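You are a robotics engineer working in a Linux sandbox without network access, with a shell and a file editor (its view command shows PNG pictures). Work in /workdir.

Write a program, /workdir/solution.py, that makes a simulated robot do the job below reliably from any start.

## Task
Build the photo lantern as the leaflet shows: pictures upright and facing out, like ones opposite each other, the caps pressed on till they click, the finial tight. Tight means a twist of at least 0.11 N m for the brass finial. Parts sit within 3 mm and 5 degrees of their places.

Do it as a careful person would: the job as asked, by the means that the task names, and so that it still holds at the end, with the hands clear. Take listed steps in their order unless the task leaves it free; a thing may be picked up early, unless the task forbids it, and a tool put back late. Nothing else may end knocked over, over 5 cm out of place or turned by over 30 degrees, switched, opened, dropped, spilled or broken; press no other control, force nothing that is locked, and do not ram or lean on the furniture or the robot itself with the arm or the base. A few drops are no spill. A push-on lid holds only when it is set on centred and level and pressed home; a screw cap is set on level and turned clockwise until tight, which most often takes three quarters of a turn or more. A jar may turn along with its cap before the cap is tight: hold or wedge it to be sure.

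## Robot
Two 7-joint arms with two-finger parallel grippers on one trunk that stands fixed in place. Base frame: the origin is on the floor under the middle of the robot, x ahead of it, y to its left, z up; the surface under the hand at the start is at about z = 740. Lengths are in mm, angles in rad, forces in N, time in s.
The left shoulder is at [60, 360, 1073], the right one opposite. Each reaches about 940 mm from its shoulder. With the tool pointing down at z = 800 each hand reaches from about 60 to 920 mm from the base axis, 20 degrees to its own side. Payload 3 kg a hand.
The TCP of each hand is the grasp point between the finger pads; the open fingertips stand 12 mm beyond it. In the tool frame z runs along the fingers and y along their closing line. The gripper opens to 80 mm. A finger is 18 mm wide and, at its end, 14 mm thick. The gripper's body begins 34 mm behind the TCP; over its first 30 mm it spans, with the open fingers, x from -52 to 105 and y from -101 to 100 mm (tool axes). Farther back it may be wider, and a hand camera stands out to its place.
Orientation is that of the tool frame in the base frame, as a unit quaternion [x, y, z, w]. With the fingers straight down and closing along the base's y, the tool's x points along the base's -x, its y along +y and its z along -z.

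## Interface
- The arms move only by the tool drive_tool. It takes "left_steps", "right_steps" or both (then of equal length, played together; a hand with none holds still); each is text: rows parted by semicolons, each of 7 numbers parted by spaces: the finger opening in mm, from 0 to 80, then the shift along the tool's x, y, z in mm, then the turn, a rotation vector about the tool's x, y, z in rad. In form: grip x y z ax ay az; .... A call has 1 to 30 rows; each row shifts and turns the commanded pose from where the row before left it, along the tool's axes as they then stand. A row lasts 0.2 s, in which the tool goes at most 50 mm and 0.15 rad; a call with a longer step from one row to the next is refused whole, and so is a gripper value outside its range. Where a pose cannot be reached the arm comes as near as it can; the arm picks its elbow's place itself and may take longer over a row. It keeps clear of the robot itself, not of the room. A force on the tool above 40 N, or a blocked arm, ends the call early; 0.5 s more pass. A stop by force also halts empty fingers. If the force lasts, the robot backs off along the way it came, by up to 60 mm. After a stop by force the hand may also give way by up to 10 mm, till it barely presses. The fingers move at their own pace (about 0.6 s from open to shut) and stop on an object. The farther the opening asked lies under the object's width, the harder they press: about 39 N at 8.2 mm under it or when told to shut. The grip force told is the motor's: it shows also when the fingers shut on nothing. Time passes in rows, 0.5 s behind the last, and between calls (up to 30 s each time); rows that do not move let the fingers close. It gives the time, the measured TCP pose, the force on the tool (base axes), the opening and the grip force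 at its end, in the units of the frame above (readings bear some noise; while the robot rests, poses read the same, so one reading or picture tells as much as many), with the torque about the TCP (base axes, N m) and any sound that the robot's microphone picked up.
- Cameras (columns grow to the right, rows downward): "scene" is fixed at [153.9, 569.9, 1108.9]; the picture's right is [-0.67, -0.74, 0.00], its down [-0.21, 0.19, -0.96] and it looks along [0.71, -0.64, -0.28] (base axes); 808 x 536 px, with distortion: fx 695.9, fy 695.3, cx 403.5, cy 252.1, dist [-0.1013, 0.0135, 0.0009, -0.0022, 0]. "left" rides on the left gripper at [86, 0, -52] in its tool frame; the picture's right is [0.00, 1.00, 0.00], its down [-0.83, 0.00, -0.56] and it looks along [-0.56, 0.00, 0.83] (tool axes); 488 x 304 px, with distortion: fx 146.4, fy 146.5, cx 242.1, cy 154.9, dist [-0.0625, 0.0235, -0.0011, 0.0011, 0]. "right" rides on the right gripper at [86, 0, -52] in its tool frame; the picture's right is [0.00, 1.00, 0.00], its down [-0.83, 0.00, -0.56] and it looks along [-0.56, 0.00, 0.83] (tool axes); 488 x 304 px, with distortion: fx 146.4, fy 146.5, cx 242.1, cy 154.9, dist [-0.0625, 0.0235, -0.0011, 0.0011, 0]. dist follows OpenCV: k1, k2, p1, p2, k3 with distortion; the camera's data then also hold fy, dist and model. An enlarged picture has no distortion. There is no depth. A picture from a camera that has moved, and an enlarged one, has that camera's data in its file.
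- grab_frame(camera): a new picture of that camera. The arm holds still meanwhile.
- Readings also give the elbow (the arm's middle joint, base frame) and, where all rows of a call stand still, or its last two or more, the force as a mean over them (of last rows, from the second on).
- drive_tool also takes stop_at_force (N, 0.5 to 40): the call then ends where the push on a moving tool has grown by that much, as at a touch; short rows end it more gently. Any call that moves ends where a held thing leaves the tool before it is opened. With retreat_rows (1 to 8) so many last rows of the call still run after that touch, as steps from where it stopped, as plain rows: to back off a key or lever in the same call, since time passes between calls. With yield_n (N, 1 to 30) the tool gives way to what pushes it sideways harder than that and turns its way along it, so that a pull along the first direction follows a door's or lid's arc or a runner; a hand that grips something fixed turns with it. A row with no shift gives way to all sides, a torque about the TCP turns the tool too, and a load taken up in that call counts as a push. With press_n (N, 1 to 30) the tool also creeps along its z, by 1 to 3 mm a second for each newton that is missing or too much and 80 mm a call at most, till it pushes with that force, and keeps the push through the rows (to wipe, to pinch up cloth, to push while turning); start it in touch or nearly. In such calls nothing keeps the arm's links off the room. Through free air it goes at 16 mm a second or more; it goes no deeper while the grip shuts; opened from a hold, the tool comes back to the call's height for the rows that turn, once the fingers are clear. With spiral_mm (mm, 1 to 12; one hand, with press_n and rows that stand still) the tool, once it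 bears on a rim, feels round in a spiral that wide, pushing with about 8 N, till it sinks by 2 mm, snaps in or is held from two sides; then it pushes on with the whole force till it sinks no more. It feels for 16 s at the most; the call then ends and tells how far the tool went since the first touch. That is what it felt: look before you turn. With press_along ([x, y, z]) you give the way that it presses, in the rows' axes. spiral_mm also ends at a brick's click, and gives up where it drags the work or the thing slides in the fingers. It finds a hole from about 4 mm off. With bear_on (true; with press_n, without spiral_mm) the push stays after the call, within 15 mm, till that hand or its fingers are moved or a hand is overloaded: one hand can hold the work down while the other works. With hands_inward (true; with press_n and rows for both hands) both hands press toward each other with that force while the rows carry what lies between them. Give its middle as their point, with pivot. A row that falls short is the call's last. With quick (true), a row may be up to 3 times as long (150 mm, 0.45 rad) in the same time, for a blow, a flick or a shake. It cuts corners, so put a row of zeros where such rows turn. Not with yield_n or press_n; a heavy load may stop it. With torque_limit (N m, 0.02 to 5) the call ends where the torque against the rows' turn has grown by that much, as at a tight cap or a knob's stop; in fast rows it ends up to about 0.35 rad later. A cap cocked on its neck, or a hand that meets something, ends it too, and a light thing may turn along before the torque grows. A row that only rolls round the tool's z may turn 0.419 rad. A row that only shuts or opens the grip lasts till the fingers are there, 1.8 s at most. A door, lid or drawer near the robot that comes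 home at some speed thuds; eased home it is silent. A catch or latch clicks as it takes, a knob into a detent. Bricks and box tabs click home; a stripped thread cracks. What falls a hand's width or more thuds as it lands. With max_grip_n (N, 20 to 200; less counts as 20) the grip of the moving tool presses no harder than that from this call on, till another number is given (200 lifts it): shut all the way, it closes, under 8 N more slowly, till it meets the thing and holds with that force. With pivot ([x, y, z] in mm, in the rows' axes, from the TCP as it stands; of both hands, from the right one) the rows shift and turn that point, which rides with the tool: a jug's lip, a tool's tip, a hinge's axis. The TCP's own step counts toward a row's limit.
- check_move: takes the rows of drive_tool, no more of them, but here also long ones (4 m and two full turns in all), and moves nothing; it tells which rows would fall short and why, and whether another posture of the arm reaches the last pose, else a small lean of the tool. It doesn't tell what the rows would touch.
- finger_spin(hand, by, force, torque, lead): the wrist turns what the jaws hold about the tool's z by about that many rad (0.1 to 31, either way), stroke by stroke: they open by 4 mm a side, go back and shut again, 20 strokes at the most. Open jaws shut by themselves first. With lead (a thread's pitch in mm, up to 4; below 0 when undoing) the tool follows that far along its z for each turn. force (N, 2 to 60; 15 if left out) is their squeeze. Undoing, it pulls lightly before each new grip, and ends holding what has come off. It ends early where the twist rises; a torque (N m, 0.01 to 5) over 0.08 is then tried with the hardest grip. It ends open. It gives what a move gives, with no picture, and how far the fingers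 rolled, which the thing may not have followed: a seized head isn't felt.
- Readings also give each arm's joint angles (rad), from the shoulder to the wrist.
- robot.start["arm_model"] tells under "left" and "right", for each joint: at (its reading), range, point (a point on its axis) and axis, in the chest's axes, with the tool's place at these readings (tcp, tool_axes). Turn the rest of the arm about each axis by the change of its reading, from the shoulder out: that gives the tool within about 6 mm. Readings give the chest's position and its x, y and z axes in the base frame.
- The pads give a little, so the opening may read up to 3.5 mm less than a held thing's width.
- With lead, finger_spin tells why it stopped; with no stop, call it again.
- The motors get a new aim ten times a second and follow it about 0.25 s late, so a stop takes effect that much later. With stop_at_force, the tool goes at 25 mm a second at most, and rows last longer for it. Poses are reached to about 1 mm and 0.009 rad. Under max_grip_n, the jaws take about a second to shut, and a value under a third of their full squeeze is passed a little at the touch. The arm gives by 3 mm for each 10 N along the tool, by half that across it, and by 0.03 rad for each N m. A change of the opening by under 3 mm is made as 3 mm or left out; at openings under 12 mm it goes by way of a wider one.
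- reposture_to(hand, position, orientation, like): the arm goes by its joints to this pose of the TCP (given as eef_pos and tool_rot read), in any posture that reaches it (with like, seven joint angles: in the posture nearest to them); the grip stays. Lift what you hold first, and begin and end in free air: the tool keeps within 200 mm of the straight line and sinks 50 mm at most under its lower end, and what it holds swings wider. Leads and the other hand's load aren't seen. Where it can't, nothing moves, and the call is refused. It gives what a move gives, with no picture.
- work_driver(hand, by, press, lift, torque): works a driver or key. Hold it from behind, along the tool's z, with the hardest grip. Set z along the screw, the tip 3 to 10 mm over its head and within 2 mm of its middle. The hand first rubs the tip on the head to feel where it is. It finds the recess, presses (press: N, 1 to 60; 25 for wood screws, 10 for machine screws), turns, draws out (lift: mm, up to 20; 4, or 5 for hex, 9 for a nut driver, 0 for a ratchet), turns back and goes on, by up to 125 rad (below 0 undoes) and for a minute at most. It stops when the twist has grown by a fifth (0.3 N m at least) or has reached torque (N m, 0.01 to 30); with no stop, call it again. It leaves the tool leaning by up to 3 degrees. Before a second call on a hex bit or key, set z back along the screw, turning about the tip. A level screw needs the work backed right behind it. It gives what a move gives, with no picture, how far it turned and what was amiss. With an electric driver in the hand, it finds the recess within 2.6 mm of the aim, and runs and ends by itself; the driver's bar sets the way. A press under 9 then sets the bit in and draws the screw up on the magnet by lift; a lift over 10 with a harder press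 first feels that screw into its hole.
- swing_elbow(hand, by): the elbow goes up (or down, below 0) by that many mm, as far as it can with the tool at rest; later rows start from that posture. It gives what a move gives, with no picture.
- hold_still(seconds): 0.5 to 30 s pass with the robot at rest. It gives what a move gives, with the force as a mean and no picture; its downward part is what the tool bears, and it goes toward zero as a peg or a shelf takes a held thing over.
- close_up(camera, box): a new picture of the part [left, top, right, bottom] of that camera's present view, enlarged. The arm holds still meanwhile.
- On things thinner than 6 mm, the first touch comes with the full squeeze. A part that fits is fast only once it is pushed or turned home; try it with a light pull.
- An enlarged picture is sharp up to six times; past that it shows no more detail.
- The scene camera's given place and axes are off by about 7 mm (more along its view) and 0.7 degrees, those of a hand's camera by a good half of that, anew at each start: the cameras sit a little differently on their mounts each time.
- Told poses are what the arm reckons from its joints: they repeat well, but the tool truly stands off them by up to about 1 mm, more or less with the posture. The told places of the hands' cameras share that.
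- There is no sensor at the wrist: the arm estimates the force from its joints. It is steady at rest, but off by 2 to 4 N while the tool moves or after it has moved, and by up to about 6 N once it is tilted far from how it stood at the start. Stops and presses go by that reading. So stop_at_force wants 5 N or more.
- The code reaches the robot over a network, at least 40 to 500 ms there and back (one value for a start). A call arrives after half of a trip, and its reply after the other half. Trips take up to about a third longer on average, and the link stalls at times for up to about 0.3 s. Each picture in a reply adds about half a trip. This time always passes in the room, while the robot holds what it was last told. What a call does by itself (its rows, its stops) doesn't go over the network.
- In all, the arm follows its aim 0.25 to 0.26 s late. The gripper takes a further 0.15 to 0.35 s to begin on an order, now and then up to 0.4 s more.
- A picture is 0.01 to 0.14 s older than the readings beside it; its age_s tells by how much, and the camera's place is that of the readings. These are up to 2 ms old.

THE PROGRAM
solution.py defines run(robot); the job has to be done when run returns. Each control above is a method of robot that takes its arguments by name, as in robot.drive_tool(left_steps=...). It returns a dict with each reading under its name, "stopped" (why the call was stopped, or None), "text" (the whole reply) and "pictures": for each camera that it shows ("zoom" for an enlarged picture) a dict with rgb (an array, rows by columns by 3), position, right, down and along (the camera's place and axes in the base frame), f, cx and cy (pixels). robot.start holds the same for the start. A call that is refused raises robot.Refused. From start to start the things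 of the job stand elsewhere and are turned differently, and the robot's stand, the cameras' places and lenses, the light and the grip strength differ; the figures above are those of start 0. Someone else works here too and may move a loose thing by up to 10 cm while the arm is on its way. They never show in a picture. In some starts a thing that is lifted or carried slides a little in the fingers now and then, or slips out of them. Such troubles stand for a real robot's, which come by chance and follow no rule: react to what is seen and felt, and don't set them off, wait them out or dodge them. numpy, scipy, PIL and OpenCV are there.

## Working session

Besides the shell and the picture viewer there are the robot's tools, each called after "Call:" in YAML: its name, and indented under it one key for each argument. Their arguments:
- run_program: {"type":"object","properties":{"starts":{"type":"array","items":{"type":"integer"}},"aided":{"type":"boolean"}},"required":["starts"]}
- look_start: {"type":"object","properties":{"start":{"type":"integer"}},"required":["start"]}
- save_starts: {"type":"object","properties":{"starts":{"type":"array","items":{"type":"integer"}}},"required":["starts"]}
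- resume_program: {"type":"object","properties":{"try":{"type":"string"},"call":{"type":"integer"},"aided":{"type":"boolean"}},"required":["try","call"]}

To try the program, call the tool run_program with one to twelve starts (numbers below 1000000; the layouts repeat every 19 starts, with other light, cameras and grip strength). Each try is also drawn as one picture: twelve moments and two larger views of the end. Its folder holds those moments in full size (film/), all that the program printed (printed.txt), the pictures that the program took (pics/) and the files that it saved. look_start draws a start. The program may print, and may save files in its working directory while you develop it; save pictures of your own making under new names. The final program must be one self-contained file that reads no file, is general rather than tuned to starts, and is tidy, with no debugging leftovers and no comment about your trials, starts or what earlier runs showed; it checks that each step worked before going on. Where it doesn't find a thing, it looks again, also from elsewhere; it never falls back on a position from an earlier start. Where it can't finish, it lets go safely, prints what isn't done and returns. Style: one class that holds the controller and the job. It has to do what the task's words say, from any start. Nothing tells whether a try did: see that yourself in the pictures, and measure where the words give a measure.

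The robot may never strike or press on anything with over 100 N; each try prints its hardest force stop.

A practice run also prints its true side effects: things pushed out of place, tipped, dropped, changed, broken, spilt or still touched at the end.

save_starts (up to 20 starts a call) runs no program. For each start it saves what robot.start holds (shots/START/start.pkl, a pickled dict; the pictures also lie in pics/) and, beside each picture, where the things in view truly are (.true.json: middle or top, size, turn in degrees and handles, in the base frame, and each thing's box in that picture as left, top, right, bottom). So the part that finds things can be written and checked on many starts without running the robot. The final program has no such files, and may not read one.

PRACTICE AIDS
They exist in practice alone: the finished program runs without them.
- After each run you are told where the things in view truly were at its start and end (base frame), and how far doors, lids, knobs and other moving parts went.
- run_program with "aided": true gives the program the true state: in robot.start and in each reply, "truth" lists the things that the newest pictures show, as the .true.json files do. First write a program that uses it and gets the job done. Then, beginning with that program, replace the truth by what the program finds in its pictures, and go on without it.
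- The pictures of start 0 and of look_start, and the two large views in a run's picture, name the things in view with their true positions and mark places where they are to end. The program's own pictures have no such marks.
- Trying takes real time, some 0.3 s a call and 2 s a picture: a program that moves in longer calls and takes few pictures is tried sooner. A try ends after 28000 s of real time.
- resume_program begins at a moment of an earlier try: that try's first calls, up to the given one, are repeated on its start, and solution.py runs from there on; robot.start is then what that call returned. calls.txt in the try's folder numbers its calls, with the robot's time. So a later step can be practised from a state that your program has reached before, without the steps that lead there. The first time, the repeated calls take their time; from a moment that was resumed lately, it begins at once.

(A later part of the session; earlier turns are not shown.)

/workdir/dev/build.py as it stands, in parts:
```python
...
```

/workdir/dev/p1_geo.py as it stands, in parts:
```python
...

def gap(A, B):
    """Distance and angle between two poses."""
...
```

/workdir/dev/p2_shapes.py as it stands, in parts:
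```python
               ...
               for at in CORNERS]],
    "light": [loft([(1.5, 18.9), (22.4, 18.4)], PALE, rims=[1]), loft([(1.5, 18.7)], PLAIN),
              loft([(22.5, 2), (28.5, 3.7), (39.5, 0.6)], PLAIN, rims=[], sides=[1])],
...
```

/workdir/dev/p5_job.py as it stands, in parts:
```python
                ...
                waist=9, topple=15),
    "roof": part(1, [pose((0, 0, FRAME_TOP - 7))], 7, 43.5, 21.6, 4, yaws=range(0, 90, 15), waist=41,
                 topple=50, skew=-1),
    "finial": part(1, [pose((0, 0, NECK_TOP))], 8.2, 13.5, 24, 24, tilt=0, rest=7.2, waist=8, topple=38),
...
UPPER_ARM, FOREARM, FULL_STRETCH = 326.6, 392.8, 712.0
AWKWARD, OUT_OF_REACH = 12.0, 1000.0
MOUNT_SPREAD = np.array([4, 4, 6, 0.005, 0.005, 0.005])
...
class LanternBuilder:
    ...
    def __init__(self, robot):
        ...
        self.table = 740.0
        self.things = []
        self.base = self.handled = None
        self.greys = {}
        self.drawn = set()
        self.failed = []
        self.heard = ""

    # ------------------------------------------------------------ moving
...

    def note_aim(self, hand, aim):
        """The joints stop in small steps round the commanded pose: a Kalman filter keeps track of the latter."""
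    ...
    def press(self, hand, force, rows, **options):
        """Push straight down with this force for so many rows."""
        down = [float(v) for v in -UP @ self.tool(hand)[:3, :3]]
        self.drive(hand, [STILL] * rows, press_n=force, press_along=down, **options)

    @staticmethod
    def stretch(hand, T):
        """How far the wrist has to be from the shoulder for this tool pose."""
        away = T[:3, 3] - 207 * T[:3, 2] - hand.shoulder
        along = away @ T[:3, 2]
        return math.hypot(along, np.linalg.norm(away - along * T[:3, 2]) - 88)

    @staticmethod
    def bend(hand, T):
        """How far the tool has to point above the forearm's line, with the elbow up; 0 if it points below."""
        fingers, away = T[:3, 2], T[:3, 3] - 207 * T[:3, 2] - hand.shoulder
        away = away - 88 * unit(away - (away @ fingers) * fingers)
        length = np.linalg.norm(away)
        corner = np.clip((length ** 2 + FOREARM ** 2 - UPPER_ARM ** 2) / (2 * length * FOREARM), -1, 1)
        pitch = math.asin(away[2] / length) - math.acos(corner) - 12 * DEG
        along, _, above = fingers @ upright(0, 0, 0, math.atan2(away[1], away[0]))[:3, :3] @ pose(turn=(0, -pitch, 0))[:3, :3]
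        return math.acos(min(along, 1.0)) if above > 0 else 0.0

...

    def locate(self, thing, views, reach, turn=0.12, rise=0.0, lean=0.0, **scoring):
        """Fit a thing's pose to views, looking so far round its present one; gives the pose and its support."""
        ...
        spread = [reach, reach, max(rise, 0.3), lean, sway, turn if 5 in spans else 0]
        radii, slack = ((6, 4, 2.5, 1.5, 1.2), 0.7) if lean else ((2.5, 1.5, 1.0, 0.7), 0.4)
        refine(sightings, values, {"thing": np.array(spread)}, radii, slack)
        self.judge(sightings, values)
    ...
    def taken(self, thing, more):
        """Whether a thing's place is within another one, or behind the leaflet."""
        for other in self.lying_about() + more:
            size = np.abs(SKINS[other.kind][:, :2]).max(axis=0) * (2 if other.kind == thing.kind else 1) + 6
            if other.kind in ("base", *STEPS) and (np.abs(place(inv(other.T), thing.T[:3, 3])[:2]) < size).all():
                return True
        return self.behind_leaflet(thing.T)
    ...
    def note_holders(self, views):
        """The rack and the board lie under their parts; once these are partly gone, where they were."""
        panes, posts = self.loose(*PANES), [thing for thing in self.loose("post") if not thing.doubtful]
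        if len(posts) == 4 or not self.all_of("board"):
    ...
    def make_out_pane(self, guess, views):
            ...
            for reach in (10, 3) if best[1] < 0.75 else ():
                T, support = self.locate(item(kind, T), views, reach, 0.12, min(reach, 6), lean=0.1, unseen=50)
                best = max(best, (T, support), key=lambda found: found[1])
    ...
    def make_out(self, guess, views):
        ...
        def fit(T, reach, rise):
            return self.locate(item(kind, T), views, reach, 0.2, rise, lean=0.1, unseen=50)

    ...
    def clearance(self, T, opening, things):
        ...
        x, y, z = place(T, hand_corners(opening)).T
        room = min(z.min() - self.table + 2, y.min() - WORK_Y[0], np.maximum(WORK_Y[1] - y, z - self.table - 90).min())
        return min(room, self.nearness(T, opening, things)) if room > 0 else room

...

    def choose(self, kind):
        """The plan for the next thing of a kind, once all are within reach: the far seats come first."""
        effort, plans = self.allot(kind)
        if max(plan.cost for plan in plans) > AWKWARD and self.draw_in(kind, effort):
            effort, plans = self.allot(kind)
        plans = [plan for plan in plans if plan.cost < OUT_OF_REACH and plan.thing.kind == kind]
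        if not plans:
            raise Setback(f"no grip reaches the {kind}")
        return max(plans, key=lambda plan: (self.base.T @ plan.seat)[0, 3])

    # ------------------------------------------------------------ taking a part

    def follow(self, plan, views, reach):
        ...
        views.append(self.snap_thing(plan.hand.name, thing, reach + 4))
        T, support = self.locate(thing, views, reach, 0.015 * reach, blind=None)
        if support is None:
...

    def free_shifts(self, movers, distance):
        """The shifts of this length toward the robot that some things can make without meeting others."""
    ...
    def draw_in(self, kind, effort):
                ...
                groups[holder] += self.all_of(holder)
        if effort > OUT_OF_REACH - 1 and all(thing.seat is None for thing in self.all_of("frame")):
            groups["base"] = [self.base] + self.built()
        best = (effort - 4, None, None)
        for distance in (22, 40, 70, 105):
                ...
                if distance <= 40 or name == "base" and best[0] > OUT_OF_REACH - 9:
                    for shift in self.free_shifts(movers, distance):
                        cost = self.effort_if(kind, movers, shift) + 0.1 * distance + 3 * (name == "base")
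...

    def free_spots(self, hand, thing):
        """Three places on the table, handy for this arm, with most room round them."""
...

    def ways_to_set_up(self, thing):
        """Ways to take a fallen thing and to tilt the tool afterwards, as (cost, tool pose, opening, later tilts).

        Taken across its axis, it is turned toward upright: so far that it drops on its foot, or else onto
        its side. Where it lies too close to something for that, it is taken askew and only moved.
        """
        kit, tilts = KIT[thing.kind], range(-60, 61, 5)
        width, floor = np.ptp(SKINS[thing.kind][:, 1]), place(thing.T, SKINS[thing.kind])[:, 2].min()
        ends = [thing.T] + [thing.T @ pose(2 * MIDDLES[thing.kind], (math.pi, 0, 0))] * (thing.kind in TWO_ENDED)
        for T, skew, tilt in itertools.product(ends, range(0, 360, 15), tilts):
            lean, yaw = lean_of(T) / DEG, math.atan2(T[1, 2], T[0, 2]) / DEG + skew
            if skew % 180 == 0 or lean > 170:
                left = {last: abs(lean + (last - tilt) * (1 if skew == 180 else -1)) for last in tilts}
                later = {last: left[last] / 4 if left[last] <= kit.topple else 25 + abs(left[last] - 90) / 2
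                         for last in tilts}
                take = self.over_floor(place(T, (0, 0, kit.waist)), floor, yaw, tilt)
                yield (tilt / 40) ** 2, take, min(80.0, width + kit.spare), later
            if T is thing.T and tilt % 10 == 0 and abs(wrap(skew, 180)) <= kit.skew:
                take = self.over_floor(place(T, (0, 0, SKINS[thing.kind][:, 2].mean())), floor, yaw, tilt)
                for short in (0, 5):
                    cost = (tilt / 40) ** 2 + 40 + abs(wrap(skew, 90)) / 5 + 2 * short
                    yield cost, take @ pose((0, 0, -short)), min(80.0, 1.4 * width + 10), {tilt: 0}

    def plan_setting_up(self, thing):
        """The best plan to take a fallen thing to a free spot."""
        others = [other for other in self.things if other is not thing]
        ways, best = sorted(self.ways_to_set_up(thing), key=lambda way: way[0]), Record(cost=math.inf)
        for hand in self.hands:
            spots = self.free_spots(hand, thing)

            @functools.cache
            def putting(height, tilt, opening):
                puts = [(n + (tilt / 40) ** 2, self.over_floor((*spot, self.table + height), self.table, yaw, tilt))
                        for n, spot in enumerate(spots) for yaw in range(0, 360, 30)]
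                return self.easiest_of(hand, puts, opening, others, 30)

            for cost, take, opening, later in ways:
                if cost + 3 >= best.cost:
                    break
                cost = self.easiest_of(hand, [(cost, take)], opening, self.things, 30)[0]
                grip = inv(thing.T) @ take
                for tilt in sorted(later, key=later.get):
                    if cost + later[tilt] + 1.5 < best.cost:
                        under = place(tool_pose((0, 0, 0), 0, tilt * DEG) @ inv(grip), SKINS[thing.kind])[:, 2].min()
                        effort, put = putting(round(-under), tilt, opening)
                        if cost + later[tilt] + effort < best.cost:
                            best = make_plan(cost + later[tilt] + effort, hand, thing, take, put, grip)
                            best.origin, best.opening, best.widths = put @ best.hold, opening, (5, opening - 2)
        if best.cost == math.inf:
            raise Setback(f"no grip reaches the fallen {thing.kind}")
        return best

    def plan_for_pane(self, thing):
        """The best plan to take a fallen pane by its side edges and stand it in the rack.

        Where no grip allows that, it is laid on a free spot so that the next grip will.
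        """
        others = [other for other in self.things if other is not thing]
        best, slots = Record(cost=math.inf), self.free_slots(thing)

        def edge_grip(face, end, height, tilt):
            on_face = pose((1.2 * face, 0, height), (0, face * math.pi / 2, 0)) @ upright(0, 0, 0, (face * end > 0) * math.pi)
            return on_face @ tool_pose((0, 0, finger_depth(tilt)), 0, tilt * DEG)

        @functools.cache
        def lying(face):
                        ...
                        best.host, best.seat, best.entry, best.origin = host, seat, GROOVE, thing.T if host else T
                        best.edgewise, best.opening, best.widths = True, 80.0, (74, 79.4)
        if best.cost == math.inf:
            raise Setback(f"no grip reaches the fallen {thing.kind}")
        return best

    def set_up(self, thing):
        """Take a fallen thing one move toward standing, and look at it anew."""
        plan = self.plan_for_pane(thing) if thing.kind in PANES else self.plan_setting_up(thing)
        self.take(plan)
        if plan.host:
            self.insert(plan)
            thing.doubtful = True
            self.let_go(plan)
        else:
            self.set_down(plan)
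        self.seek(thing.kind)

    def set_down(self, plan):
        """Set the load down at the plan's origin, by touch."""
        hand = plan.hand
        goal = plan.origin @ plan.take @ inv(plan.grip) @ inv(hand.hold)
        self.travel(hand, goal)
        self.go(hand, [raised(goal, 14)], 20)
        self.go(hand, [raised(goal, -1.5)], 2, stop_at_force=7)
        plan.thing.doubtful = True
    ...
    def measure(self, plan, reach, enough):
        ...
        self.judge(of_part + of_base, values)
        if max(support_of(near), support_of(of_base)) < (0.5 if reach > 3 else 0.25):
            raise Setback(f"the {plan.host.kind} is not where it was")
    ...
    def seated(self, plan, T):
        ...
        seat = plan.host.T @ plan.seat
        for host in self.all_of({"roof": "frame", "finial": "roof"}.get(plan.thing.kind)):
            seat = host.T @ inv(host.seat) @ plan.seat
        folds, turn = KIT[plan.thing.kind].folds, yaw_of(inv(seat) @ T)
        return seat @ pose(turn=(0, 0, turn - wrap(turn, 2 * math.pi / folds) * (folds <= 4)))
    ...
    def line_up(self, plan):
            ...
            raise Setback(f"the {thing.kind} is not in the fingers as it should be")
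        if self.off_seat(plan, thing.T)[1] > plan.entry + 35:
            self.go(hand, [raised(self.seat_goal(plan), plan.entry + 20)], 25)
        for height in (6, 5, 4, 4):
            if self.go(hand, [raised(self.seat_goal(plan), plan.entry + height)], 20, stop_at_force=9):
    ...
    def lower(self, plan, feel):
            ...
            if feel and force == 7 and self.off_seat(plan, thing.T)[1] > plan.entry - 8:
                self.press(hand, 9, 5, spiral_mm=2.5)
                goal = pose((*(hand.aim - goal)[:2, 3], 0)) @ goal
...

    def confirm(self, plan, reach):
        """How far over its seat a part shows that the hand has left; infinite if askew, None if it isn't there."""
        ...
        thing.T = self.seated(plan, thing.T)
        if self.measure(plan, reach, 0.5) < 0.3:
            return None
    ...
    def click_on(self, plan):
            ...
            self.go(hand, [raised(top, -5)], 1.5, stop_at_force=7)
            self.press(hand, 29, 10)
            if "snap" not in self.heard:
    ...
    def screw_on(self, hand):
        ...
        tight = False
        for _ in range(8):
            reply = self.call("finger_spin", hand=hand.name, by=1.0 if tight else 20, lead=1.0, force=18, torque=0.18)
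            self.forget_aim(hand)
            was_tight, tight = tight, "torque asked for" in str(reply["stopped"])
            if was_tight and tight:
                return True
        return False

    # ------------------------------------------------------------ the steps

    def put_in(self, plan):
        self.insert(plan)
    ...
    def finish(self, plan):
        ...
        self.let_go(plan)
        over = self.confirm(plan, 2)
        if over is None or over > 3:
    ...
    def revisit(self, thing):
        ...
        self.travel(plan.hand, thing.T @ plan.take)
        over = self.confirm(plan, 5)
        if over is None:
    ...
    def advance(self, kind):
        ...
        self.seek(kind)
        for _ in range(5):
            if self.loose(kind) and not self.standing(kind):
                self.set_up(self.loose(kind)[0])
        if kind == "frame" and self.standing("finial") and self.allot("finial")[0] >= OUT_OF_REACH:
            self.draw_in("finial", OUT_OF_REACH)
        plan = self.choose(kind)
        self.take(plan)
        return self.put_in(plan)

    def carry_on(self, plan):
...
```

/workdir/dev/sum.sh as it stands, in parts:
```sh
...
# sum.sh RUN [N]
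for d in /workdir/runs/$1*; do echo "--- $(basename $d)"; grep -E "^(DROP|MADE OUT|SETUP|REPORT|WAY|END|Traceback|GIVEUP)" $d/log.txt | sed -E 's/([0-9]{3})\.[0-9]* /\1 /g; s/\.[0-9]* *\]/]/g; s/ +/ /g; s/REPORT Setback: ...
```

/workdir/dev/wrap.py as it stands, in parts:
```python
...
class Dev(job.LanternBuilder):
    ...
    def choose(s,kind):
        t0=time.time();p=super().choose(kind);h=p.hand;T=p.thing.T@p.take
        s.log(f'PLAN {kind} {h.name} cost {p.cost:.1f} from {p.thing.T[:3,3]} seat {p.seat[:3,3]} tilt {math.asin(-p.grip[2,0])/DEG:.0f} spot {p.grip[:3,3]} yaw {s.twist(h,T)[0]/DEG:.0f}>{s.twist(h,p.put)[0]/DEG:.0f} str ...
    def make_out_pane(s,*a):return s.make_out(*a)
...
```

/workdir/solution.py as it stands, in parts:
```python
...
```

View /workdir/runs/033_start101/film.png

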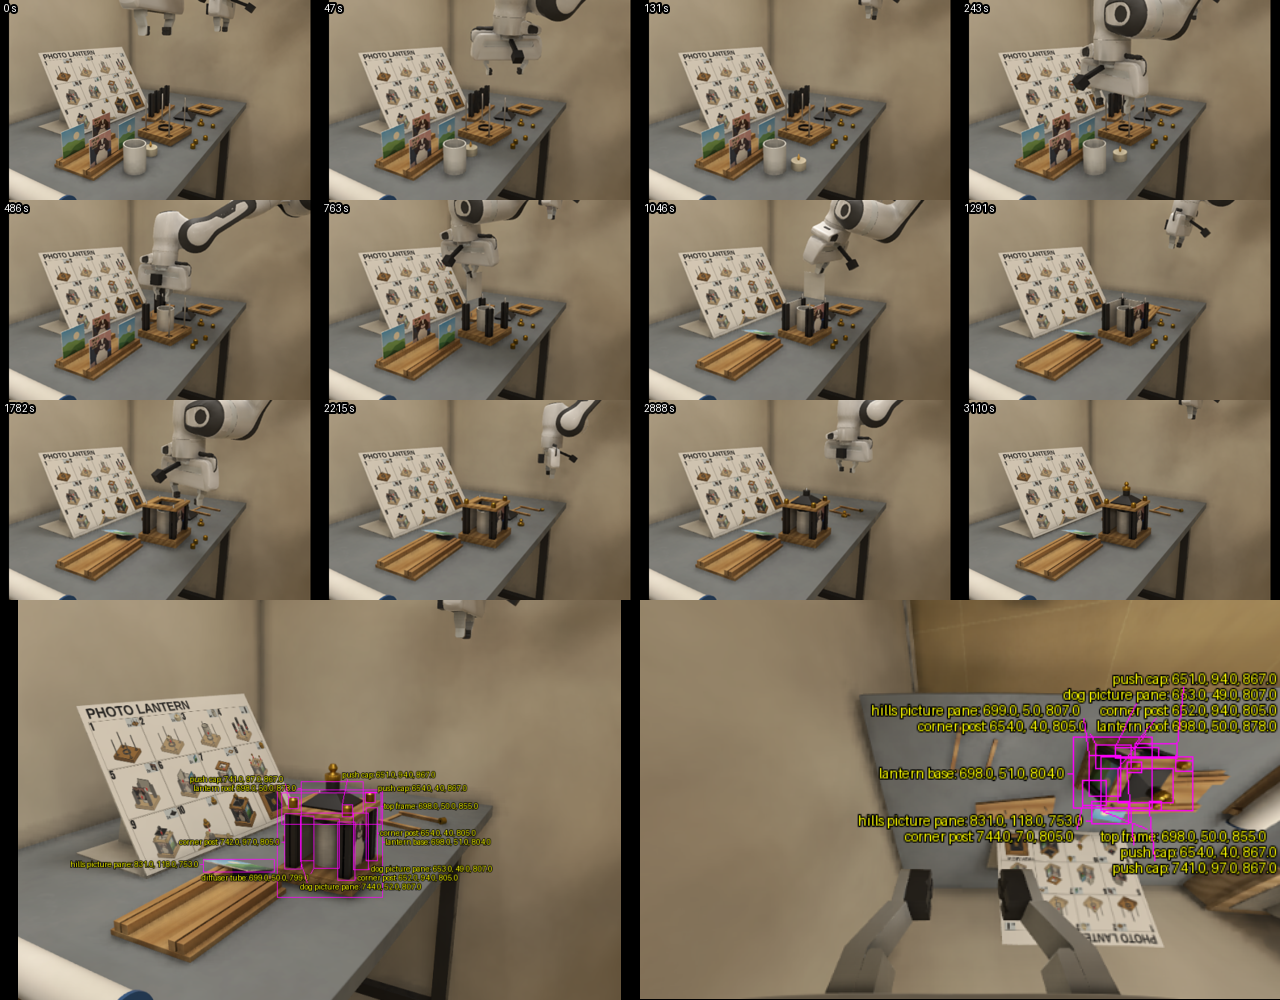

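```bash
cd /workdir/dev && cat > /tmp/e.py <<'EOF'
import sys;sys.path.insert(0,'/tmp')
from ed import Ed
with Ed('p1_geo.py') as e:
    e('''def gap(A, B):''','''def heading_of(T):
    """Which way a pose's z axis leans."""
    return math.atan2(T[1, 2], T[0, 2])


def gap(A, B):''')
with Ed('p2_shapes.py') as e:
    e("(22.4, 18.4)","(22.4, 18.55)")
with Ed('p5_job.py') as e:
    # slack
    e("def locate(self, thing, views, reach, turn=0.12, rise=0.0, lean=0.0, **scoring):","def locate(self, thing, views, reach, turn=0.12, rise=0.0, lean=0.0, slack=0.4, **scoring):")
    e("""        radii, slack = ((6, 4, 2.5, 1.5, 1.2), 0.7) if lean else ((2.5, 1.5, 1.0, 0.7), 0.4)
""","""        radii = (6, 4, 2.5, 1.5, 1.2) if lean else (2.5, 1.5, 1.0, 0.7)
""")
    e("min(reach, 6), lean=0.1, unseen=50)","min(reach, 6), 0.1, 0.7, unseen=50)")
    e("0.2, rise, lean=0.1, unseen=50)","0.2, rise, 0.1, 0.7, unseen=50)")
    e("0.015 * reach, blind=None)","0.015 * reach, slack=0.7, blind=None)")
    # taken
    e("""            if other.kind in ("base", *STEPS) and (np.abs(place(inv(other.T), thing.T[:3, 3])[:2]) < size).all():
""","""            away = np.abs(place(inv(other.T), thing.T[:3, 3])[:2])
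            away = away if KIT[other.kind].folds <= 4 else np.linalg.norm(away)
            if (away < size).all():
""")
    e("""        for other in self.lying_about() + more:
            size =""","""        for other in self.loose("base", *STEPS) + self.built() + more:
            size =""")
    # thresholds
    e("< (0.5 if reach > 3 else 0.25):","< (0.3 if reach > 3 else 0.18):")
    e("def confirm(self, plan, reach):","def confirm(self, plan, reach, proof):")
    e("if self.measure(plan, reach, 0.5) < 0.3:","if self.measure(plan, reach, 0.5) < proof:")
    e("over = self.confirm(plan, 2)","over = self.confirm(plan, 2, 0.3)")
    e("over = self.confirm(plan, 5)",'over = self.confirm(plan, 5, 0.3 if thing.kind == "light" else 0.42)')
    e("""        if self.off_seat(plan, thing.T)[1] > plan.entry + 35:
            self.go(hand, [raised(self.seat_goal(plan), plan.entry + 20)], 25)
""","""        beside, over, angle = self.off_seat(plan, thing.T)
        if beside > 2 or angle > 0.03 or over > plan.entry + 35:
            self.go(hand, [raised(self.seat_goal(plan), plan.entry + 24)], 25)
""")
    e("""        for host in self.all_of({"roof": "frame", "finial": "roof"}.get(plan.thing.kind)):
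            seat = host.T @ inv(host.seat) @ plan.seat
""","""        for host in self.built():
            if (plan.thing.kind, host.kind) in (("roof", "frame"), ("finial", "roof")):
                seat = host.T @ inv(host.seat) @ plan.seat
""")
    e("""        room = min(z.min() - self.table + 2, y.min() - WORK_Y[0], np.maximum(WORK_Y[1] - y, z - self.table - 90).min())
""","""        left_end = np.maximum(max(WORK_Y[1], T[1, 3] + 30) - y, z - self.table - 90)
        room = min(z.min() - self.table + 2, y.min() - WORK_Y[0], left_end.min())
""")
    # underlay
    e("""        self.things = []
        self.base""","""        self.things, self.underlays = [], []
        self.base""")
    e('''        """The rack and the board lie under their parts; once these are partly gone, where they were."""
''','''        """The rack, the board and the frame's strips lie under their parts, or else where these were."""
        self.underlays = self.underlays or [item("frame", frame.T) for frame in self.loose("frame")]
''')
    e.method('free_shifts','''
    def free_shifts(self, movers, distance, headings):
        """The shifts of this length that keep some things on the table and no nearer than 6 mm or now to others."""
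        def footprint(things):
            points = np.vstack([place(thing.T, SKINS[thing.kind]) for thing in things])
            return points[points[:, 2] < self.table + 30, :2]

        own = footprint(movers)
        shifts = [distance * np.array([math.cos(a * DEG), math.sin(a * DEG), 0]) for a in headings]
        shifts = [shift for shift in shifts if shift[0] > -1 or np.percentile(own[:, 0], 20) + shift[0] > TABLE_EDGE + 10]
        for other in self.lying_about() + self.underlays:
            if all(other is not mover for mover in movers):
                tree = KDTree(footprint([other]))
                paths = [own + np.linspace(0, 1, 11)[:, None, None] * shift[:2] for shift in shifts]
                touches = [np.isfinite(tree.query(path, distance_upper_bound=6)[0]).sum(axis=1) for path in paths]
                shifts = [shift for shift, touch in zip(shifts, touches) if touch.max() <= 1.15 * touch[0]]
        return shifts
''')
    e("for shift in self.free_shifts(movers, distance):","for shift in self.free_shifts(movers, distance, range(120, 241, 30)):")
    e("AWKWARD, OUT_OF_REACH =","TABLE_EDGE = 550.0\nAWKWARD, OUT_OF_REACH =")
    e.method('drag','''
    def lantern(self):
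        """The base and what is built on it, beginning with what it is pulled by: a fast cap, or else the base."""
        return sorted([self.base] + self.built(), key=lambda thing: not (thing.kind == "cap" and thing.fast))

    def drag(self, movers, shift):
        """Pull things along the bench by the first of them; the base is held by its foremost rod."""
        thing = movers[0]
        over = (FRAME_TOP - POST_TOP) * any(mover.kind == "frame" for mover in movers)
        rod = [(*max(CORNERS, key=lambda at: thing.T[:3, :2] @ at @ shift), over)]
        plan = self.handle(thing, pose(shift) @ thing.T, rod if thing is self.base else None)
        self.grasp(plan)
        self.go(plan.hand, [pose(shift) @ plan.hand.aim], 4, stop_at_force=25)
        self.let_go(plan)
        for mover in movers:
            mover.T = pose(shift) @ mover.T
''')
    e("""        if effort > OUT_OF_REACH - 1 and all(thing.seat is None for thing in self.all_of("frame")):
            groups["base"] = [self.base] + self.built()
""","""        if effort > OUT_OF_REACH - 1:
            groups["base"] = self.lantern()
""")
    e.method('free_spots','''
    def room_round(self, spots, thing):
        """How much room a thing would have round it at these places; low neighbours matter less."""
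        room = np.full(len(spots), 120.0)
        for other in self.things + self.underlays:
            if other is not thing:
                points = place(other.T, SKINS[other.kind])
                away = KDTree(points[:, :2]).query(spots)[0]
                spare = np.maximum(away - np.linalg.norm(np.ptp(SKINS[thing.kind], axis=0)) / 2, 0)
                room = np.minimum(room, away + 2 * spare * (points[:, 2].max() < self.table + 40))
        return room

    def free_spots(self, hand, thing):
        """Three places on the table, handy for this arm, with most room round them."""
        spots = np.array([(x, y * hand.side) for x in range(620, 741, 20) for y in range(-140, 361, 20)], float)
        room = self.room_round(spots, thing)
        merit = room - 0.08 * np.linalg.norm(spots - (660, 220 * hand.side), axis=1)
        merit[room < max(45, np.linalg.norm(np.ptp(SKINS[thing.kind], axis=0)) / 2)] = -np.inf
        best = []
        while len(best) < 3 and merit.max() > -np.inf:
            best.append(spots[merit.argmax()])
            merit[np.linalg.norm(spots - best[-1], axis=1) < 60] = -np.inf
        return best
''')
    e.method('ways_to_set_up','''
    def ways_to_set_up(self, thing):
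        """Ways to take a fallen thing and to tilt the tool afterwards, as (cost, tool pose, opening, later tilts).

        Taken across its axis, it is turned toward upright: so far that it drops on its foot, or else onto
        its side. Where it lies too close to something for that, it is taken askew or short, and only moved.
        """
        kit, points, tilts = KIT[thing.kind], SKINS[thing.kind], range(-60, 61, 5)
        floor = place(thing.T, points)[:, 2].min()
        ends = [thing.T] + [thing.T @ pose(2 * MIDDLES[thing.kind], (math.pi, 0, 0))] * (thing.kind in TWO_ENDED)
        for T, skew, tilt in itertools.product(ends, range(0, 360, 15), tilts):
            lean, yaw = lean_of(T) / DEG, heading_of(T) / DEG + skew
            if has_fallen(thing) and (skew % 180 == 0 or lean > 170):
                left = {last: abs(lean + (last - tilt) * (1 if skew == 180 else -1)) for last in tilts}
                later = {last: left[last] / 4 if left[last] <= kit.topple else 25 + abs(left[last] - 90) / 2
                         for last in tilts}
                take = self.over_floor(place(T, (0, 0, kit.waist)), floor, yaw, tilt)
                for narrow in (0, 7):
                    yield (tilt / 40) ** 2 + narrow / 2, take, min(80.0, np.ptp(points[:, 1]) + kit.spare - narrow), later
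            if T is thing.T and tilt % 10 == 0 and (abs(wrap(skew, 180)) <= kit.skew or not has_fallen(thing)):
                take = self.over_floor(place(T, (0, 0, points[:, 2].mean())), floor, yaw, tilt)
                x, y, z = place(inv(take) @ T, points).T
                width = 2 * np.abs(y[np.abs(x) < 11]).max()
                for short, spare in ((0, 12), (0, 6), (5, 6), (10, 6)):
                    reached = np.abs(y[(np.abs(x) < 9) & (z + short < FINGER_TIP - 2)])
                    if width + spare < 80 and reached.max(initial=0) > 0.97 * np.abs(y[np.abs(x) < 9]).max():
                        cost = (tilt / 40) ** 2 + 44 + abs(wrap(skew, 90)) / 5 + short - spare / 3
                        yield cost, take @ pose((0, 0, -short)), width + spare, {tilt: 0}
''')
    e.method('plan_setting_up','''
    def plan_setting_up(self, thing):
        """The best plan to take a thing to a free spot; if it is to lie there, it points the way that suits the arm."""
        others = [other for other in self.things if other is not thing]
        ways, best = sorted(self.ways_to_set_up(thing), key=lambda way: way[0]), Record(cost=math.inf)
        for hand in self.hands:
            spots = self.free_spots(hand, thing)

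            @functools.cache
            def putting(height, tilt, opening, yaws):
                puts = [(n + (tilt / 40) ** 2, self.over_floor((*spot, self.table + height), self.table, yaw, tilt))
                        for n, spot in enumerate(spots) for yaw in yaws]
                return self.easiest_of(hand, puts, opening, others, 30)

            for cost, take, opening, later in ways:
                if cost + 3 >= best.cost:
                    break
                cost = self.easiest_of(hand, [(cost, take)], opening, self.things, 30)[0]
                grip = inv(thing.T) @ take
                for tilt in sorted(later, key=later.get):
                    if cost + later[tilt] + 1.5 < best.cost:
                        held = tool_pose((0, 0, 0), 0, tilt * DEG) @ inv(grip)
                        yaws = tuple(yaw for yaw in range(0, 360, 30) if lean_of(held) <= KIT[thing.kind].topple * DEG
                                     or abs(wrap(yaw + heading_of(held) / DEG - 120 * hand.side, 360)) < 65)
                        effort, put = putting(round(-place(held, SKINS[thing.kind])[:, 2].min()), tilt, opening, yaws)
                        if cost + later[tilt] + effort < best.cost:
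                            best = make_plan(cost + later[tilt] + effort, hand, thing, take, put, grip)
                            best.origin, best.opening, best.widths = put @ best.hold, opening, (5, opening - 2)
        return best
''')
    e("""                        best.edgewise, best.opening, best.widths = True, 80.0, (74, 79.4)
        if best.cost == math.inf:
            raise Setback(f"no grip reaches the fallen {thing.kind}")
        return best
""","""                        best.edgewise, best.opening, best.widths = True, 80.0, (74, 79.4)
        return best

    def plan_raking(self, thing):
        """The best way to draw a thing to more room under the shut fingertips, as (hand, tool pose, shift)."""
        others = [other for other in self.things if other is not thing]
        points, middle = place(thing.T, SKINS[thing.kind]), middle_of(thing)
        offsets = {"post": sheet([0], (-28, 0, 28)), **dict.fromkeys(PANES, sheet((-25, 0, 25), (-28, 0, 28)))}
        ways = []
        for offset, yaw, tilt in itertools.product(offsets.get(thing.kind, [(0, 0, 0)]), range(0, 360, 15), range(-50, 51, 10)):
            at = middle + thing.T[:3, :3] @ offset
            top = points[np.linalg.norm(points[:, :2] - at[:2], axis=1) < 9, 2].max(initial=at[2])
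            tool = tool_pose((*at[:2], top), yaw * DEG, tilt * DEG) @ pose((-5 * np.sign(tilt), 0, -FINGER_TIP))
            ways.append(((tilt / 40) ** 2 + np.linalg.norm(offset) / 15, tool))
        ways = [(cost, hand, tool) for hand in self.hands for cost, tool in ways
                if self.easiest_of(hand, [(cost, tool)], 0, others, 30)[0] < math.inf]
        shifts = [shift for distance in (30, 55, 85) for shift in self.free_shifts([thing], distance, range(0, 360, 20))]
        ends = middle[:2] + np.reshape([(0, 0, 0)] + shifts, (-1, 3))[:, :2]
        merits = self.room_round(ends, thing) - 0.3 * np.abs(ends[:, 0] - 660) - 0.3 * np.maximum(np.abs(ends[:, 1]) - 300, 0)
        for merit, shift in sorted(zip(merits[1:], shifts), key=lambda option: -option[0]):
            efforts = [(max(self.easiest_of(hand, [(cost, pose(s * shift) @ tool)], 0, others, 30)[0] for s in (0, 0.5, 1)),
                        hand, tool) for cost, hand, tool in ways if merit > merits[0] + 8]
            effort, hand, tool = min(efforts, key=lambda way: way[0], default=(math.inf, None, None))
            if effort < math.inf:
                return hand, tool, shift
        return None

    def rake(self, thing):
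        \"\"\"Draw a thing out of a tight spot under the shut fingertips; tells whether there was a way to.\"\"\"
        way = self.plan_raking(thing)
        if way:
            hand, tool, shift = way
            self.park(self.other(hand))
            self.handled, hand.grip = thing, 0.0
            self.travel(hand, tool)
            self.go(hand, [raised(tool, 25)], 30)
            self.go(hand, [raised(tool, -4)], 3, stop_at_force=7)
            self.press(hand, 7, [STILL] * 4 + self.rows_to(hand, [pose(shift) @ hand.aim], 4))
            self.go(hand, [raised(hand.aim, 30)], 10)
            thing.T = pose(shift) @ thing.T
        return bool(way)

    def draw_off(self, thing):
        \"\"\"Pull the lantern away from a thing that lies close by; tells whether there was a way to.\"\"\"
        away, movers = self.base.T[:3, 3] - middle_of(thing), self.lantern()
        shifts = [shift for distance in (25, 45, 70) for shift in self.free_shifts(movers, distance, range(0, 360, 20))
                  if shift @ unit(away) > 15 and np.linalg.norm(away) < 200]
        if shifts:
            self.drag(movers, max(shifts, key=lambda shift: shift @ unit(away) - 0.5 * max(shift[0], 0)))
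            self.take_stock()
        return bool(shifts)
""")
    e.method('set_up','''
    def set_up(self, thing):
        """Take a thing that has fallen or is hemmed in one move toward standing free, and look at it anew."""
        plan = self.plan_for_pane(thing) if thing.kind in PANES else self.plan_setting_up(thing)
        if plan.cost == math.inf:
            self.remedies.reverse()
            if not any(remedy(self, thing) for remedy in self.remedies):
                raise Setback(f"no grip reaches the {thing.kind}")
            thing.doubtful = True
        else:
            self.take(plan)
            if plan.host:
                self.insert(plan)
                thing.doubtful = True
                self.let_go(plan)
            else:
                self.set_down(plan)
        self.seek(thing.kind)
''')
    e("""        self.failed = []
""","""        self.failed = []
        self.remedies = [LanternBuilder.draw_off, LanternBuilder.rake]
""")
    e.method('go','''
    @staticmethod
    def rows_to(hand, path, step):
        """Rows that lead straight from pose to pose, at most step mm each."""
        T, rows = hand.aim, []
        for goal in path:
            distance, angle = gap(T, goal)
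            n = max(1, math.ceil(distance / step), math.ceil(angle / 0.14))
            shift, turn = (goal[:3, 3] - T[:3, 3]) / n, turn_of(inv(T) @ goal) / n
            for _ in range(n):
                rows.append((*(shift @ T[:3, :3]), *turn))
                T = pose(shift) @ T @ pose(turn=turn)
        return rows

    def go(self, hand, path, step=45.0, **options):
        return self.drive(hand, self.rows_to(hand, path, step) + [STILL] * (0 if options else 2), **options)
''')
    e('''"""Push straight down with this force for so many rows."""''','''"""Push straight down with this force through some rows."""''')
    e("self.drive(hand, [STILL] * rows, press_n","self.drive(hand, rows, press_n")
    e("self.press(hand, 9, 5, spiral","self.press(hand, 9, [STILL] * 5, spiral")
    e("self.press(hand, 29, 10)","self.press(hand, 29, [STILL] * 10)")
    e("waist=41,\n                 topple=50, skew=-1)","waist=41,\n                 topple=50, skew=0)")
EOF
python3 /tmp/e.py && python3 build.py && python3 /tmp/undef.py | head -30
```

```text
  File "/tmp/e.py", line 189
    ""","""                        best.edgewise, best.opening, best.widths = True, 80.0, (74, 79.4)
        ^^^^^^^^^^^^^^^^^^^^^^^^^^^^^^^^^^^^^^^^^^^^^^^^^^^^^^^^^^^^^^^^^^^^^^^^^^^^^^^^^^^^^^^^^^^^
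SyntaxError: invalid syntax. Perhaps you forgot a comma?
```

```bash
cd /workdir/dev && python3 - <<'EOF'
s=open('/tmp/e.py').read()
s=s.replace('''"""The best way to draw a thing to more room under the shut fingertips, as (hand, tool pose, shift)."""''','''\\"\\"\\"The best way to draw a thing to more room under the shut fingertips, as (hand, tool pose, shift).\\"\\"\\"''')
open('/tmp/e.py','w').write(s)
EOF
python3 /tmp/e.py && python3 build.py && python3 /tmp/undef.py | head -30
```

```text
unused .blocked c
unused .hand_boxes w
unused .scan_edges line
unused .refine doubt
unused .LanternBuilder.sight line
unused .LanternBuilder.locate frame
unused .LanternBuilder.find_base spent
unused .LanternBuilder.take_stock masked
unused .LanternBuilder.make_out_pane free
unused .LanternBuilder.free_slots others
unused .LanternBuilder.make_out at
unused .LanternBuilder.seek plans
unused .LanternBuilder.nearness back
unused .LanternBuilder.clearance x
unused .LanternBuilder.straddle hinge
unused .LanternBuilder.free_shifts own
unused .LanternBuilder.free_shifts tree
unused .LanternBuilder.ways_to_set_up left
unused .LanternBuilder.plan_for_pane.lying flat
unused .LanternBuilder.plan_raking merit
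unused .LanternBuilder.measure foot
no attr set()
long [508, 519, 526, 549, 883, 908, 972, 1157, 1169, 1260, 1352, 1474, 1514, 1622, 1671, 1680, 1706, 1713, 1715, 1717, 1797, 2040]
```

```bash
cd /workdir/dev && cat > /tmp/e.py <<'EOF'
import sys;sys.path.insert(0,'/tmp')
from ed import Ed
with Ed('p5_job.py') as e:
    e.method('choose','''
    def choose(self, kind):
        """The plan for the next standing thing of a kind, if there is one: the far seats come first."""
        if not self.standing(kind):
            return None
        effort, plans = self.allot(kind)
        if max(plan.cost for plan in plans) > AWKWARD and self.draw_in(kind, effort):
            effort, plans = self.allot(kind)
        plans = [plan for plan in plans if plan.cost < OUT_OF_REACH and plan.thing.kind == kind]
        return max(plans, key=lambda plan: (self.base.T @ plan.seat)[0, 3], default=None)
''')
    e('''        for _ in range(5):
            if self.loose(kind) and not self.standing(kind):
                self.set_up(self.loose(kind)[0])
''','')
    e('''        plan = self.choose(kind)
        self.take(plan)
        return self.put_in(plan)
''','''        for _ in range(8):
            plan = self.choose(kind)
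            if plan:
                self.take(plan)
                return self.put_in(plan)
            stuck = [thing for thing in self.loose(kind) if has_fallen(thing) or kind not in PANES]
            if not stuck:
                break
            self.set_up(stuck[0])
        raise Setback(f"no {kind} stands ready to be taken")
''')
EOF
python3 /tmp/e.py && python3 - <<'EOF'
s=open('/workdir/dev/wrap.py').read()
s=s.replace("t0=time.time();p=super().choose(kind);h=p.hand;","t0=time.time();p=super().choose(kind)\n        if not p:return p\n        h=p.hand;")
s=s.replace("(thing);h=p.hand;T=thing.T@p.take;P=p.put","(thing)\n        if p.cost==math.inf:s.log('SETUP none',thing.kind);return p\n        h=p.hand;T=thing.T@p.take;P=p.put")
s=s.replace("    def note_aim(","""    def plan_raking(s,thing):
        t0=time.time();w=super().plan_raking(thing)
        s.log('SETUP rake',thing.kind,w and f'{w[0].name} at {w[1][:3,3]} yaw {s.twist(w[0],w[1])[0]/DEG:.0f} tilt {math.asin(-w[1][2,0])/DEG:.0f} by {w[2]}',f'({time.time()-t0:.0f}s)');return w
    def note_aim(""")
s=s.replace("unseen=50)\n        s.log('MADE","slack=.7,unseen=50)\n        s.log('MADE")
s=s.replace("b.robot=Proxy(robot,n);b.resumed=True;","b.robot=Proxy(robot,n);b.resumed=True;upgrade(b);")
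s=s.replace("def run(robot,resume","""def upgrade(b):
    if not hasattr(b,'underlays'):b.underlays=[item('frame',t.T) for t in b.loose('frame')]
    b.remedies=[job.LanternBuilder.draw_off,job.LanternBuilder.rake]
def run(robot,resume""")
s=s.replace("if k not in('robot','state')},open(f'setup","if k not in('robot','state','remedies')},open(f'setup").replace("if k!='robot'};d['state']","if k not in('robot','remedies')};d['state']")
open('/workdir/dev/wrap.py','w').write(s)
EOF
cat > /tmp/t4.py <<'EOF'
import sys;sys.path.insert(0,'/workdir/dev')
from wrap import *
class L:
    n=0
    def log(s,*a):print('   ',*a,flush=True)
seen=[]
for f in sorted(sum([glob.glob('/workdir/runs/'+a+'.pkl') for a in sys.argv[1:]],[])):
    b=Dev.__new__(Dev);vars(b).update(pickle.load(open(f,'rb')));b.robot=L();upgrade(b);b.failed=[]
    for t in [t for t in b.loose(*RESTS) if has_fallen(t) and KIT[t.kind].waist]:
        key=(f.split('/')[3],t.kind,middle_of(t))
        if any(k[:2]==key[:2] and math.dist(k[2],key[2])<6 for k in seen):continue
        seen.append(key)
        print(f[14:],t.kind,middle_of(t).round(),round(lean_of(t.T)/DEG),'head',round(heading_of(t.T)/DEG),'base',b.base.T[:2,3].round())
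        p=b.plan_setting_up(t)
        if p.cost==math.inf:
            b.plan_raking(t);b.drag=lambda m,s:print('    drag',m[0].kind,s);b.take_stock=lambda:0;b.draw_off(t)
EOF
python3 build.py; (python3 /tmp/t4.py '032*/setup*' > /tmp/o1 2>&1 & python3 /tmp/t4.py '033*/setup*' > /tmp/o2 2>&1; wait); cat /tmp/o1 /tmp/o2 | sed -E 's/ str [0-9]+ bend [0-9]+//g; s/([0-9]{3})\.[0-9]* /\1 /g; s/ +/ /g' | cut -c1-150
```

```text
032_start101/setup1038.pkl dog [844 112 753.] 90 head 10 base [708 34.]
 SETUP none dog
 SETUP rake dog left at [865 140 776.02] yaw -180 tilt -30 by [ 9.55 -54.16 0. ] (7s)
 drag base [-35. -60.62 0. ]
032_start106/setup490.pkl hills [745 94. 777.] 61 head -111 base [720 22.]
 SETUP hills left cost 38.4 yaw -98 tilt 25 at [747 115 779.35] > yaw -120 tilt -5 at [668 354 754.83] lean 90 None (2s)
032_start106/setup515.pkl hills [661 340 741.] 89 head -120 base [720 22.]
 SETUP hills left cost 6.2 yaw -120 tilt -44 at [653 325 757.27] > yaw -1 tilt 45 at [837 294 808.08] lean 89 rack (1s)
032_start116/setup425.pkl dog [713 269 753.] 101 head 159 base [714 31.]
 SETUP dog left cost 37.3 yaw -19 tilt 16 at [709 268 766.59] > yaw 60 tilt 5 at [660 300 754.65] lean 90 None (2s)
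032_start116/setup479.pkl dog [687 284 741.] 90 head -160 base [714 30.]
 SETUP dog left cost 38.8 yaw -160 tilt -5 at [687 283 754.63] > yaw -120 tilt -5 at [620 240 754.65] lean 90 None (2s)
032_start116/setup501.pkl dog [620 240 742.] 90 head -120 base [714 30.]
 SETUP dog left cost 7.0 yaw -120 tilt -50 at [604 211 757 ] > yaw 6 tilt 40 at [850 199 824.14] lean 90 rack (1s)
032_start119/setup534.pkl hills [693 174 754.] 106 head 179 base [730 14.]
 SETUP hills left cost 37.2 yaw -1 tilt 21 at [688 174 766.51] > yaw 60 tilt 5 at [660 340 754.81] lean 90 None (2s)
032_start119/setup559.pkl hills [658 337 742.] 90 head -120 base [730 14.]
 SETUP hills left cost 6.2 yaw -120 tilt -45 at [649 322 757.26] > yaw -7 tilt 45 at [832 316 808.31] lean 90 rack (1s)
032_start15/setup593.pkl hills [747 93. 765.] 90 head -128 base [766 1.]
 SETUP hills left cost 39.1 yaw -128 tilt 20 at [766 119 780 ] > yaw -105 tilt 20 at [668 311 756.79] lean 90 None (2s)
032_start15/setup620.pkl hills [621 160 742.] 91 head -135 base [766 1.]
 SETUP hills left cost 6.4 yaw -135 tilt -46 at [597 135 757 ] > yaw -7 tilt 45 at [842 255 824.81] lean 91 rack (1s)
033_start101/setup1161.pkl cap [ 735 -106 747.] 86 head -91 base [698 50.]
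 SETUP cap right cost 12.5 yaw 89 tilt 20 at [ 735 -107 754.79] > yaw 90 tilt -55 at [ 620 -320 755.77] lean 11 None (2s)
033_start101/setup1204.pkl cap [ 595 -358 748.] 87 head 56 base [698 50.]
 SETUP cap right cost 10.2 yaw 56 tilt -55 at [ 595 -356 755.32] > yaw -60 tilt 30 at [ 620 -320 756.26] lean 2 None (0s)
033_start101/setup1253.pkl cap [ 615 -329 747.] 88 head -146 base [698 50.]
 SETUP cap right cost 11.5 yaw 34 tilt 25 at [ 614 -329 755.33] > yaw 90 tilt -55 at [ 620 -320 755.77] lean 8 None (1s)
033_start101/setup1273.pkl cap [ 613 -335 748.] 86 head -121 base [698 50.]
 SETUP cap right cost 32.2 yaw 59 tilt -10 at [ 611 -335 754.25] > yaw 60 tilt -5 at [ 620 -320 754.3] lean 91 None (0s)
033_start101/setup1292.pkl cap [ 616 -315 748.] 89 head -120 base [698 50.]
 SETUP cap right cost 12.3 yaw 60 tilt 20 at [ 615 -316 755.53] > yaw 90 tilt -55 at [ 620 -320 755.77] lean 14 None (1s)
033_start101/setup1456.pkl finial [644 -42. 750.] 117 head 104 base [698 50.]
 SETUP finial right cost 44.2 yaw 104 tilt 25 at [644 -46.73 756.15] > yaw -60 tilt 30 at [ 660 -220 756.3] lean 112 None (8s)
033_start101/setup1478.pkl finial [ 661 -213 750.] 117 head 90 base [698 50.]
 SETUP finial right cost 19.0 yaw -90 tilt 30 at [ 661 -217 756.53] > yaw 120 tilt -55 at [ 660 -220 755.77] lean 32 None (2s)
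033_start101/setup709.pkl hills [832 117 753.] 90 head 2 base [707 34.]
 SETUP none hills
 SETUP rake hills left at [857 141 776.96] yaw -180 tilt -30 by [ 27.5 -47.63 0. ] (9s)
 drag base [-35. -60.62 0. ]
033_start104/setup172.pkl tube [602 470 768.] 90 head -4 base [713 13.]
 SETUP none tube
 SETUP rake tube left at [602 469 807.43] yaw -60 tilt 0 by [ 42.5 -73.61 0. ] (1s)
033_start104/setup831.pkl cap [ 566 -182 747.] 89 head 29 base [714 13.]
 SETUP cap left cost 11.5 yaw -151 tilt 30 at [ 567 -181 755.81] > yaw -120 tilt -55 at [660 220 755.19] lean 4 None (3s)
033_start104/setup951.pkl roof [ 790 -144 759.] 127 head -60 base [713 13.]
 SETUP roof right cost 47.8 yaw 120 tilt -10 at [ 785 -135 766.85] > yaw 60 tilt -10 at [ 660 -220 766.73] lean 127 None (1s)
033_start106/setup1061.pkl cap [553 100 748.] 87 head -31 base [721 21.]
 SETUP cap right cost 32.5 yaw 149 tilt -15 at [554 99.43 755 ] > yaw 60 tilt -10 at [ 620 -280 755.23] lean 92 None (2s)
033_start106/setup1061.pkl cap [707 146 749.] 88 head 80 base [721 21.]
 SETUP cap right cost 54.0 yaw 155 tilt -40 at [707 146 757.02] > yaw -0 tilt -40 at [ 620 -280 756.32] lean 88 None (6s)
033_start106/setup1084.pkl cap [659 222 748.] 87 head -60 base [721 21.]
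 SETUP cap left cost 32.6 yaw -60 tilt 15 at [659 220 755.59] > yaw 60 tilt 10 at [660 220 755.23] lean 92 None (1s)
033_start106/setup1233.pkl cap [587 151 749.] 89 head 166 base [721 21.]
 SETUP cap right cost 9.8 yaw 166 tilt -55 at [585 151 756.54] > yaw 90 tilt 30 at [ 620 -280 756.18] lean 4 None (3s)
033_start106/setup518.pkl post [812 -63. 750.] 90 head 162 base [721 21.]
 SETUP none post
 SETUP rake post None (3s)
 drag base [-22.5 38.97 0. ]
033_start116/setup1104.pkl cap [721 136 748.] 87 head 110 base [715 31.]
 SETUP cap left cost 10.6 yaw -70 tilt 30 at [720 137 755.88] > yaw -120 tilt -55 at [660 280 755.46] lean 2 None (2s)
033_start116/setup172.pkl tube [734 220 769.] 90 head -84 base [714 31.]
 SETUP none tube
 SETUP rake tube left at [733 220 807.95] yaw -60 tilt 0 by [-79.87 29.07 0. ] (2s)
 drag base [-65.78 -23.94 0. ]
033_start119/setup504.pkl dog [791 210 764.] 91 head 173 base [785 7.]
 SETUP dog left cost 37.7 yaw -7 tilt 1 at [790 210 776 ] > yaw 60 tilt 0 at [620 280 754.2] lean 90 None (1s)
033_start119/setup528.pkl dog [620 281 742.] 90 head -120 base [785 7.]
 SETUP dog left cost 7.0 yaw -120 tilt -50 at [603 252 756.96] > yaw -7 tilt 40 at [820 204 824 ] lean 90 rack (1s)
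```

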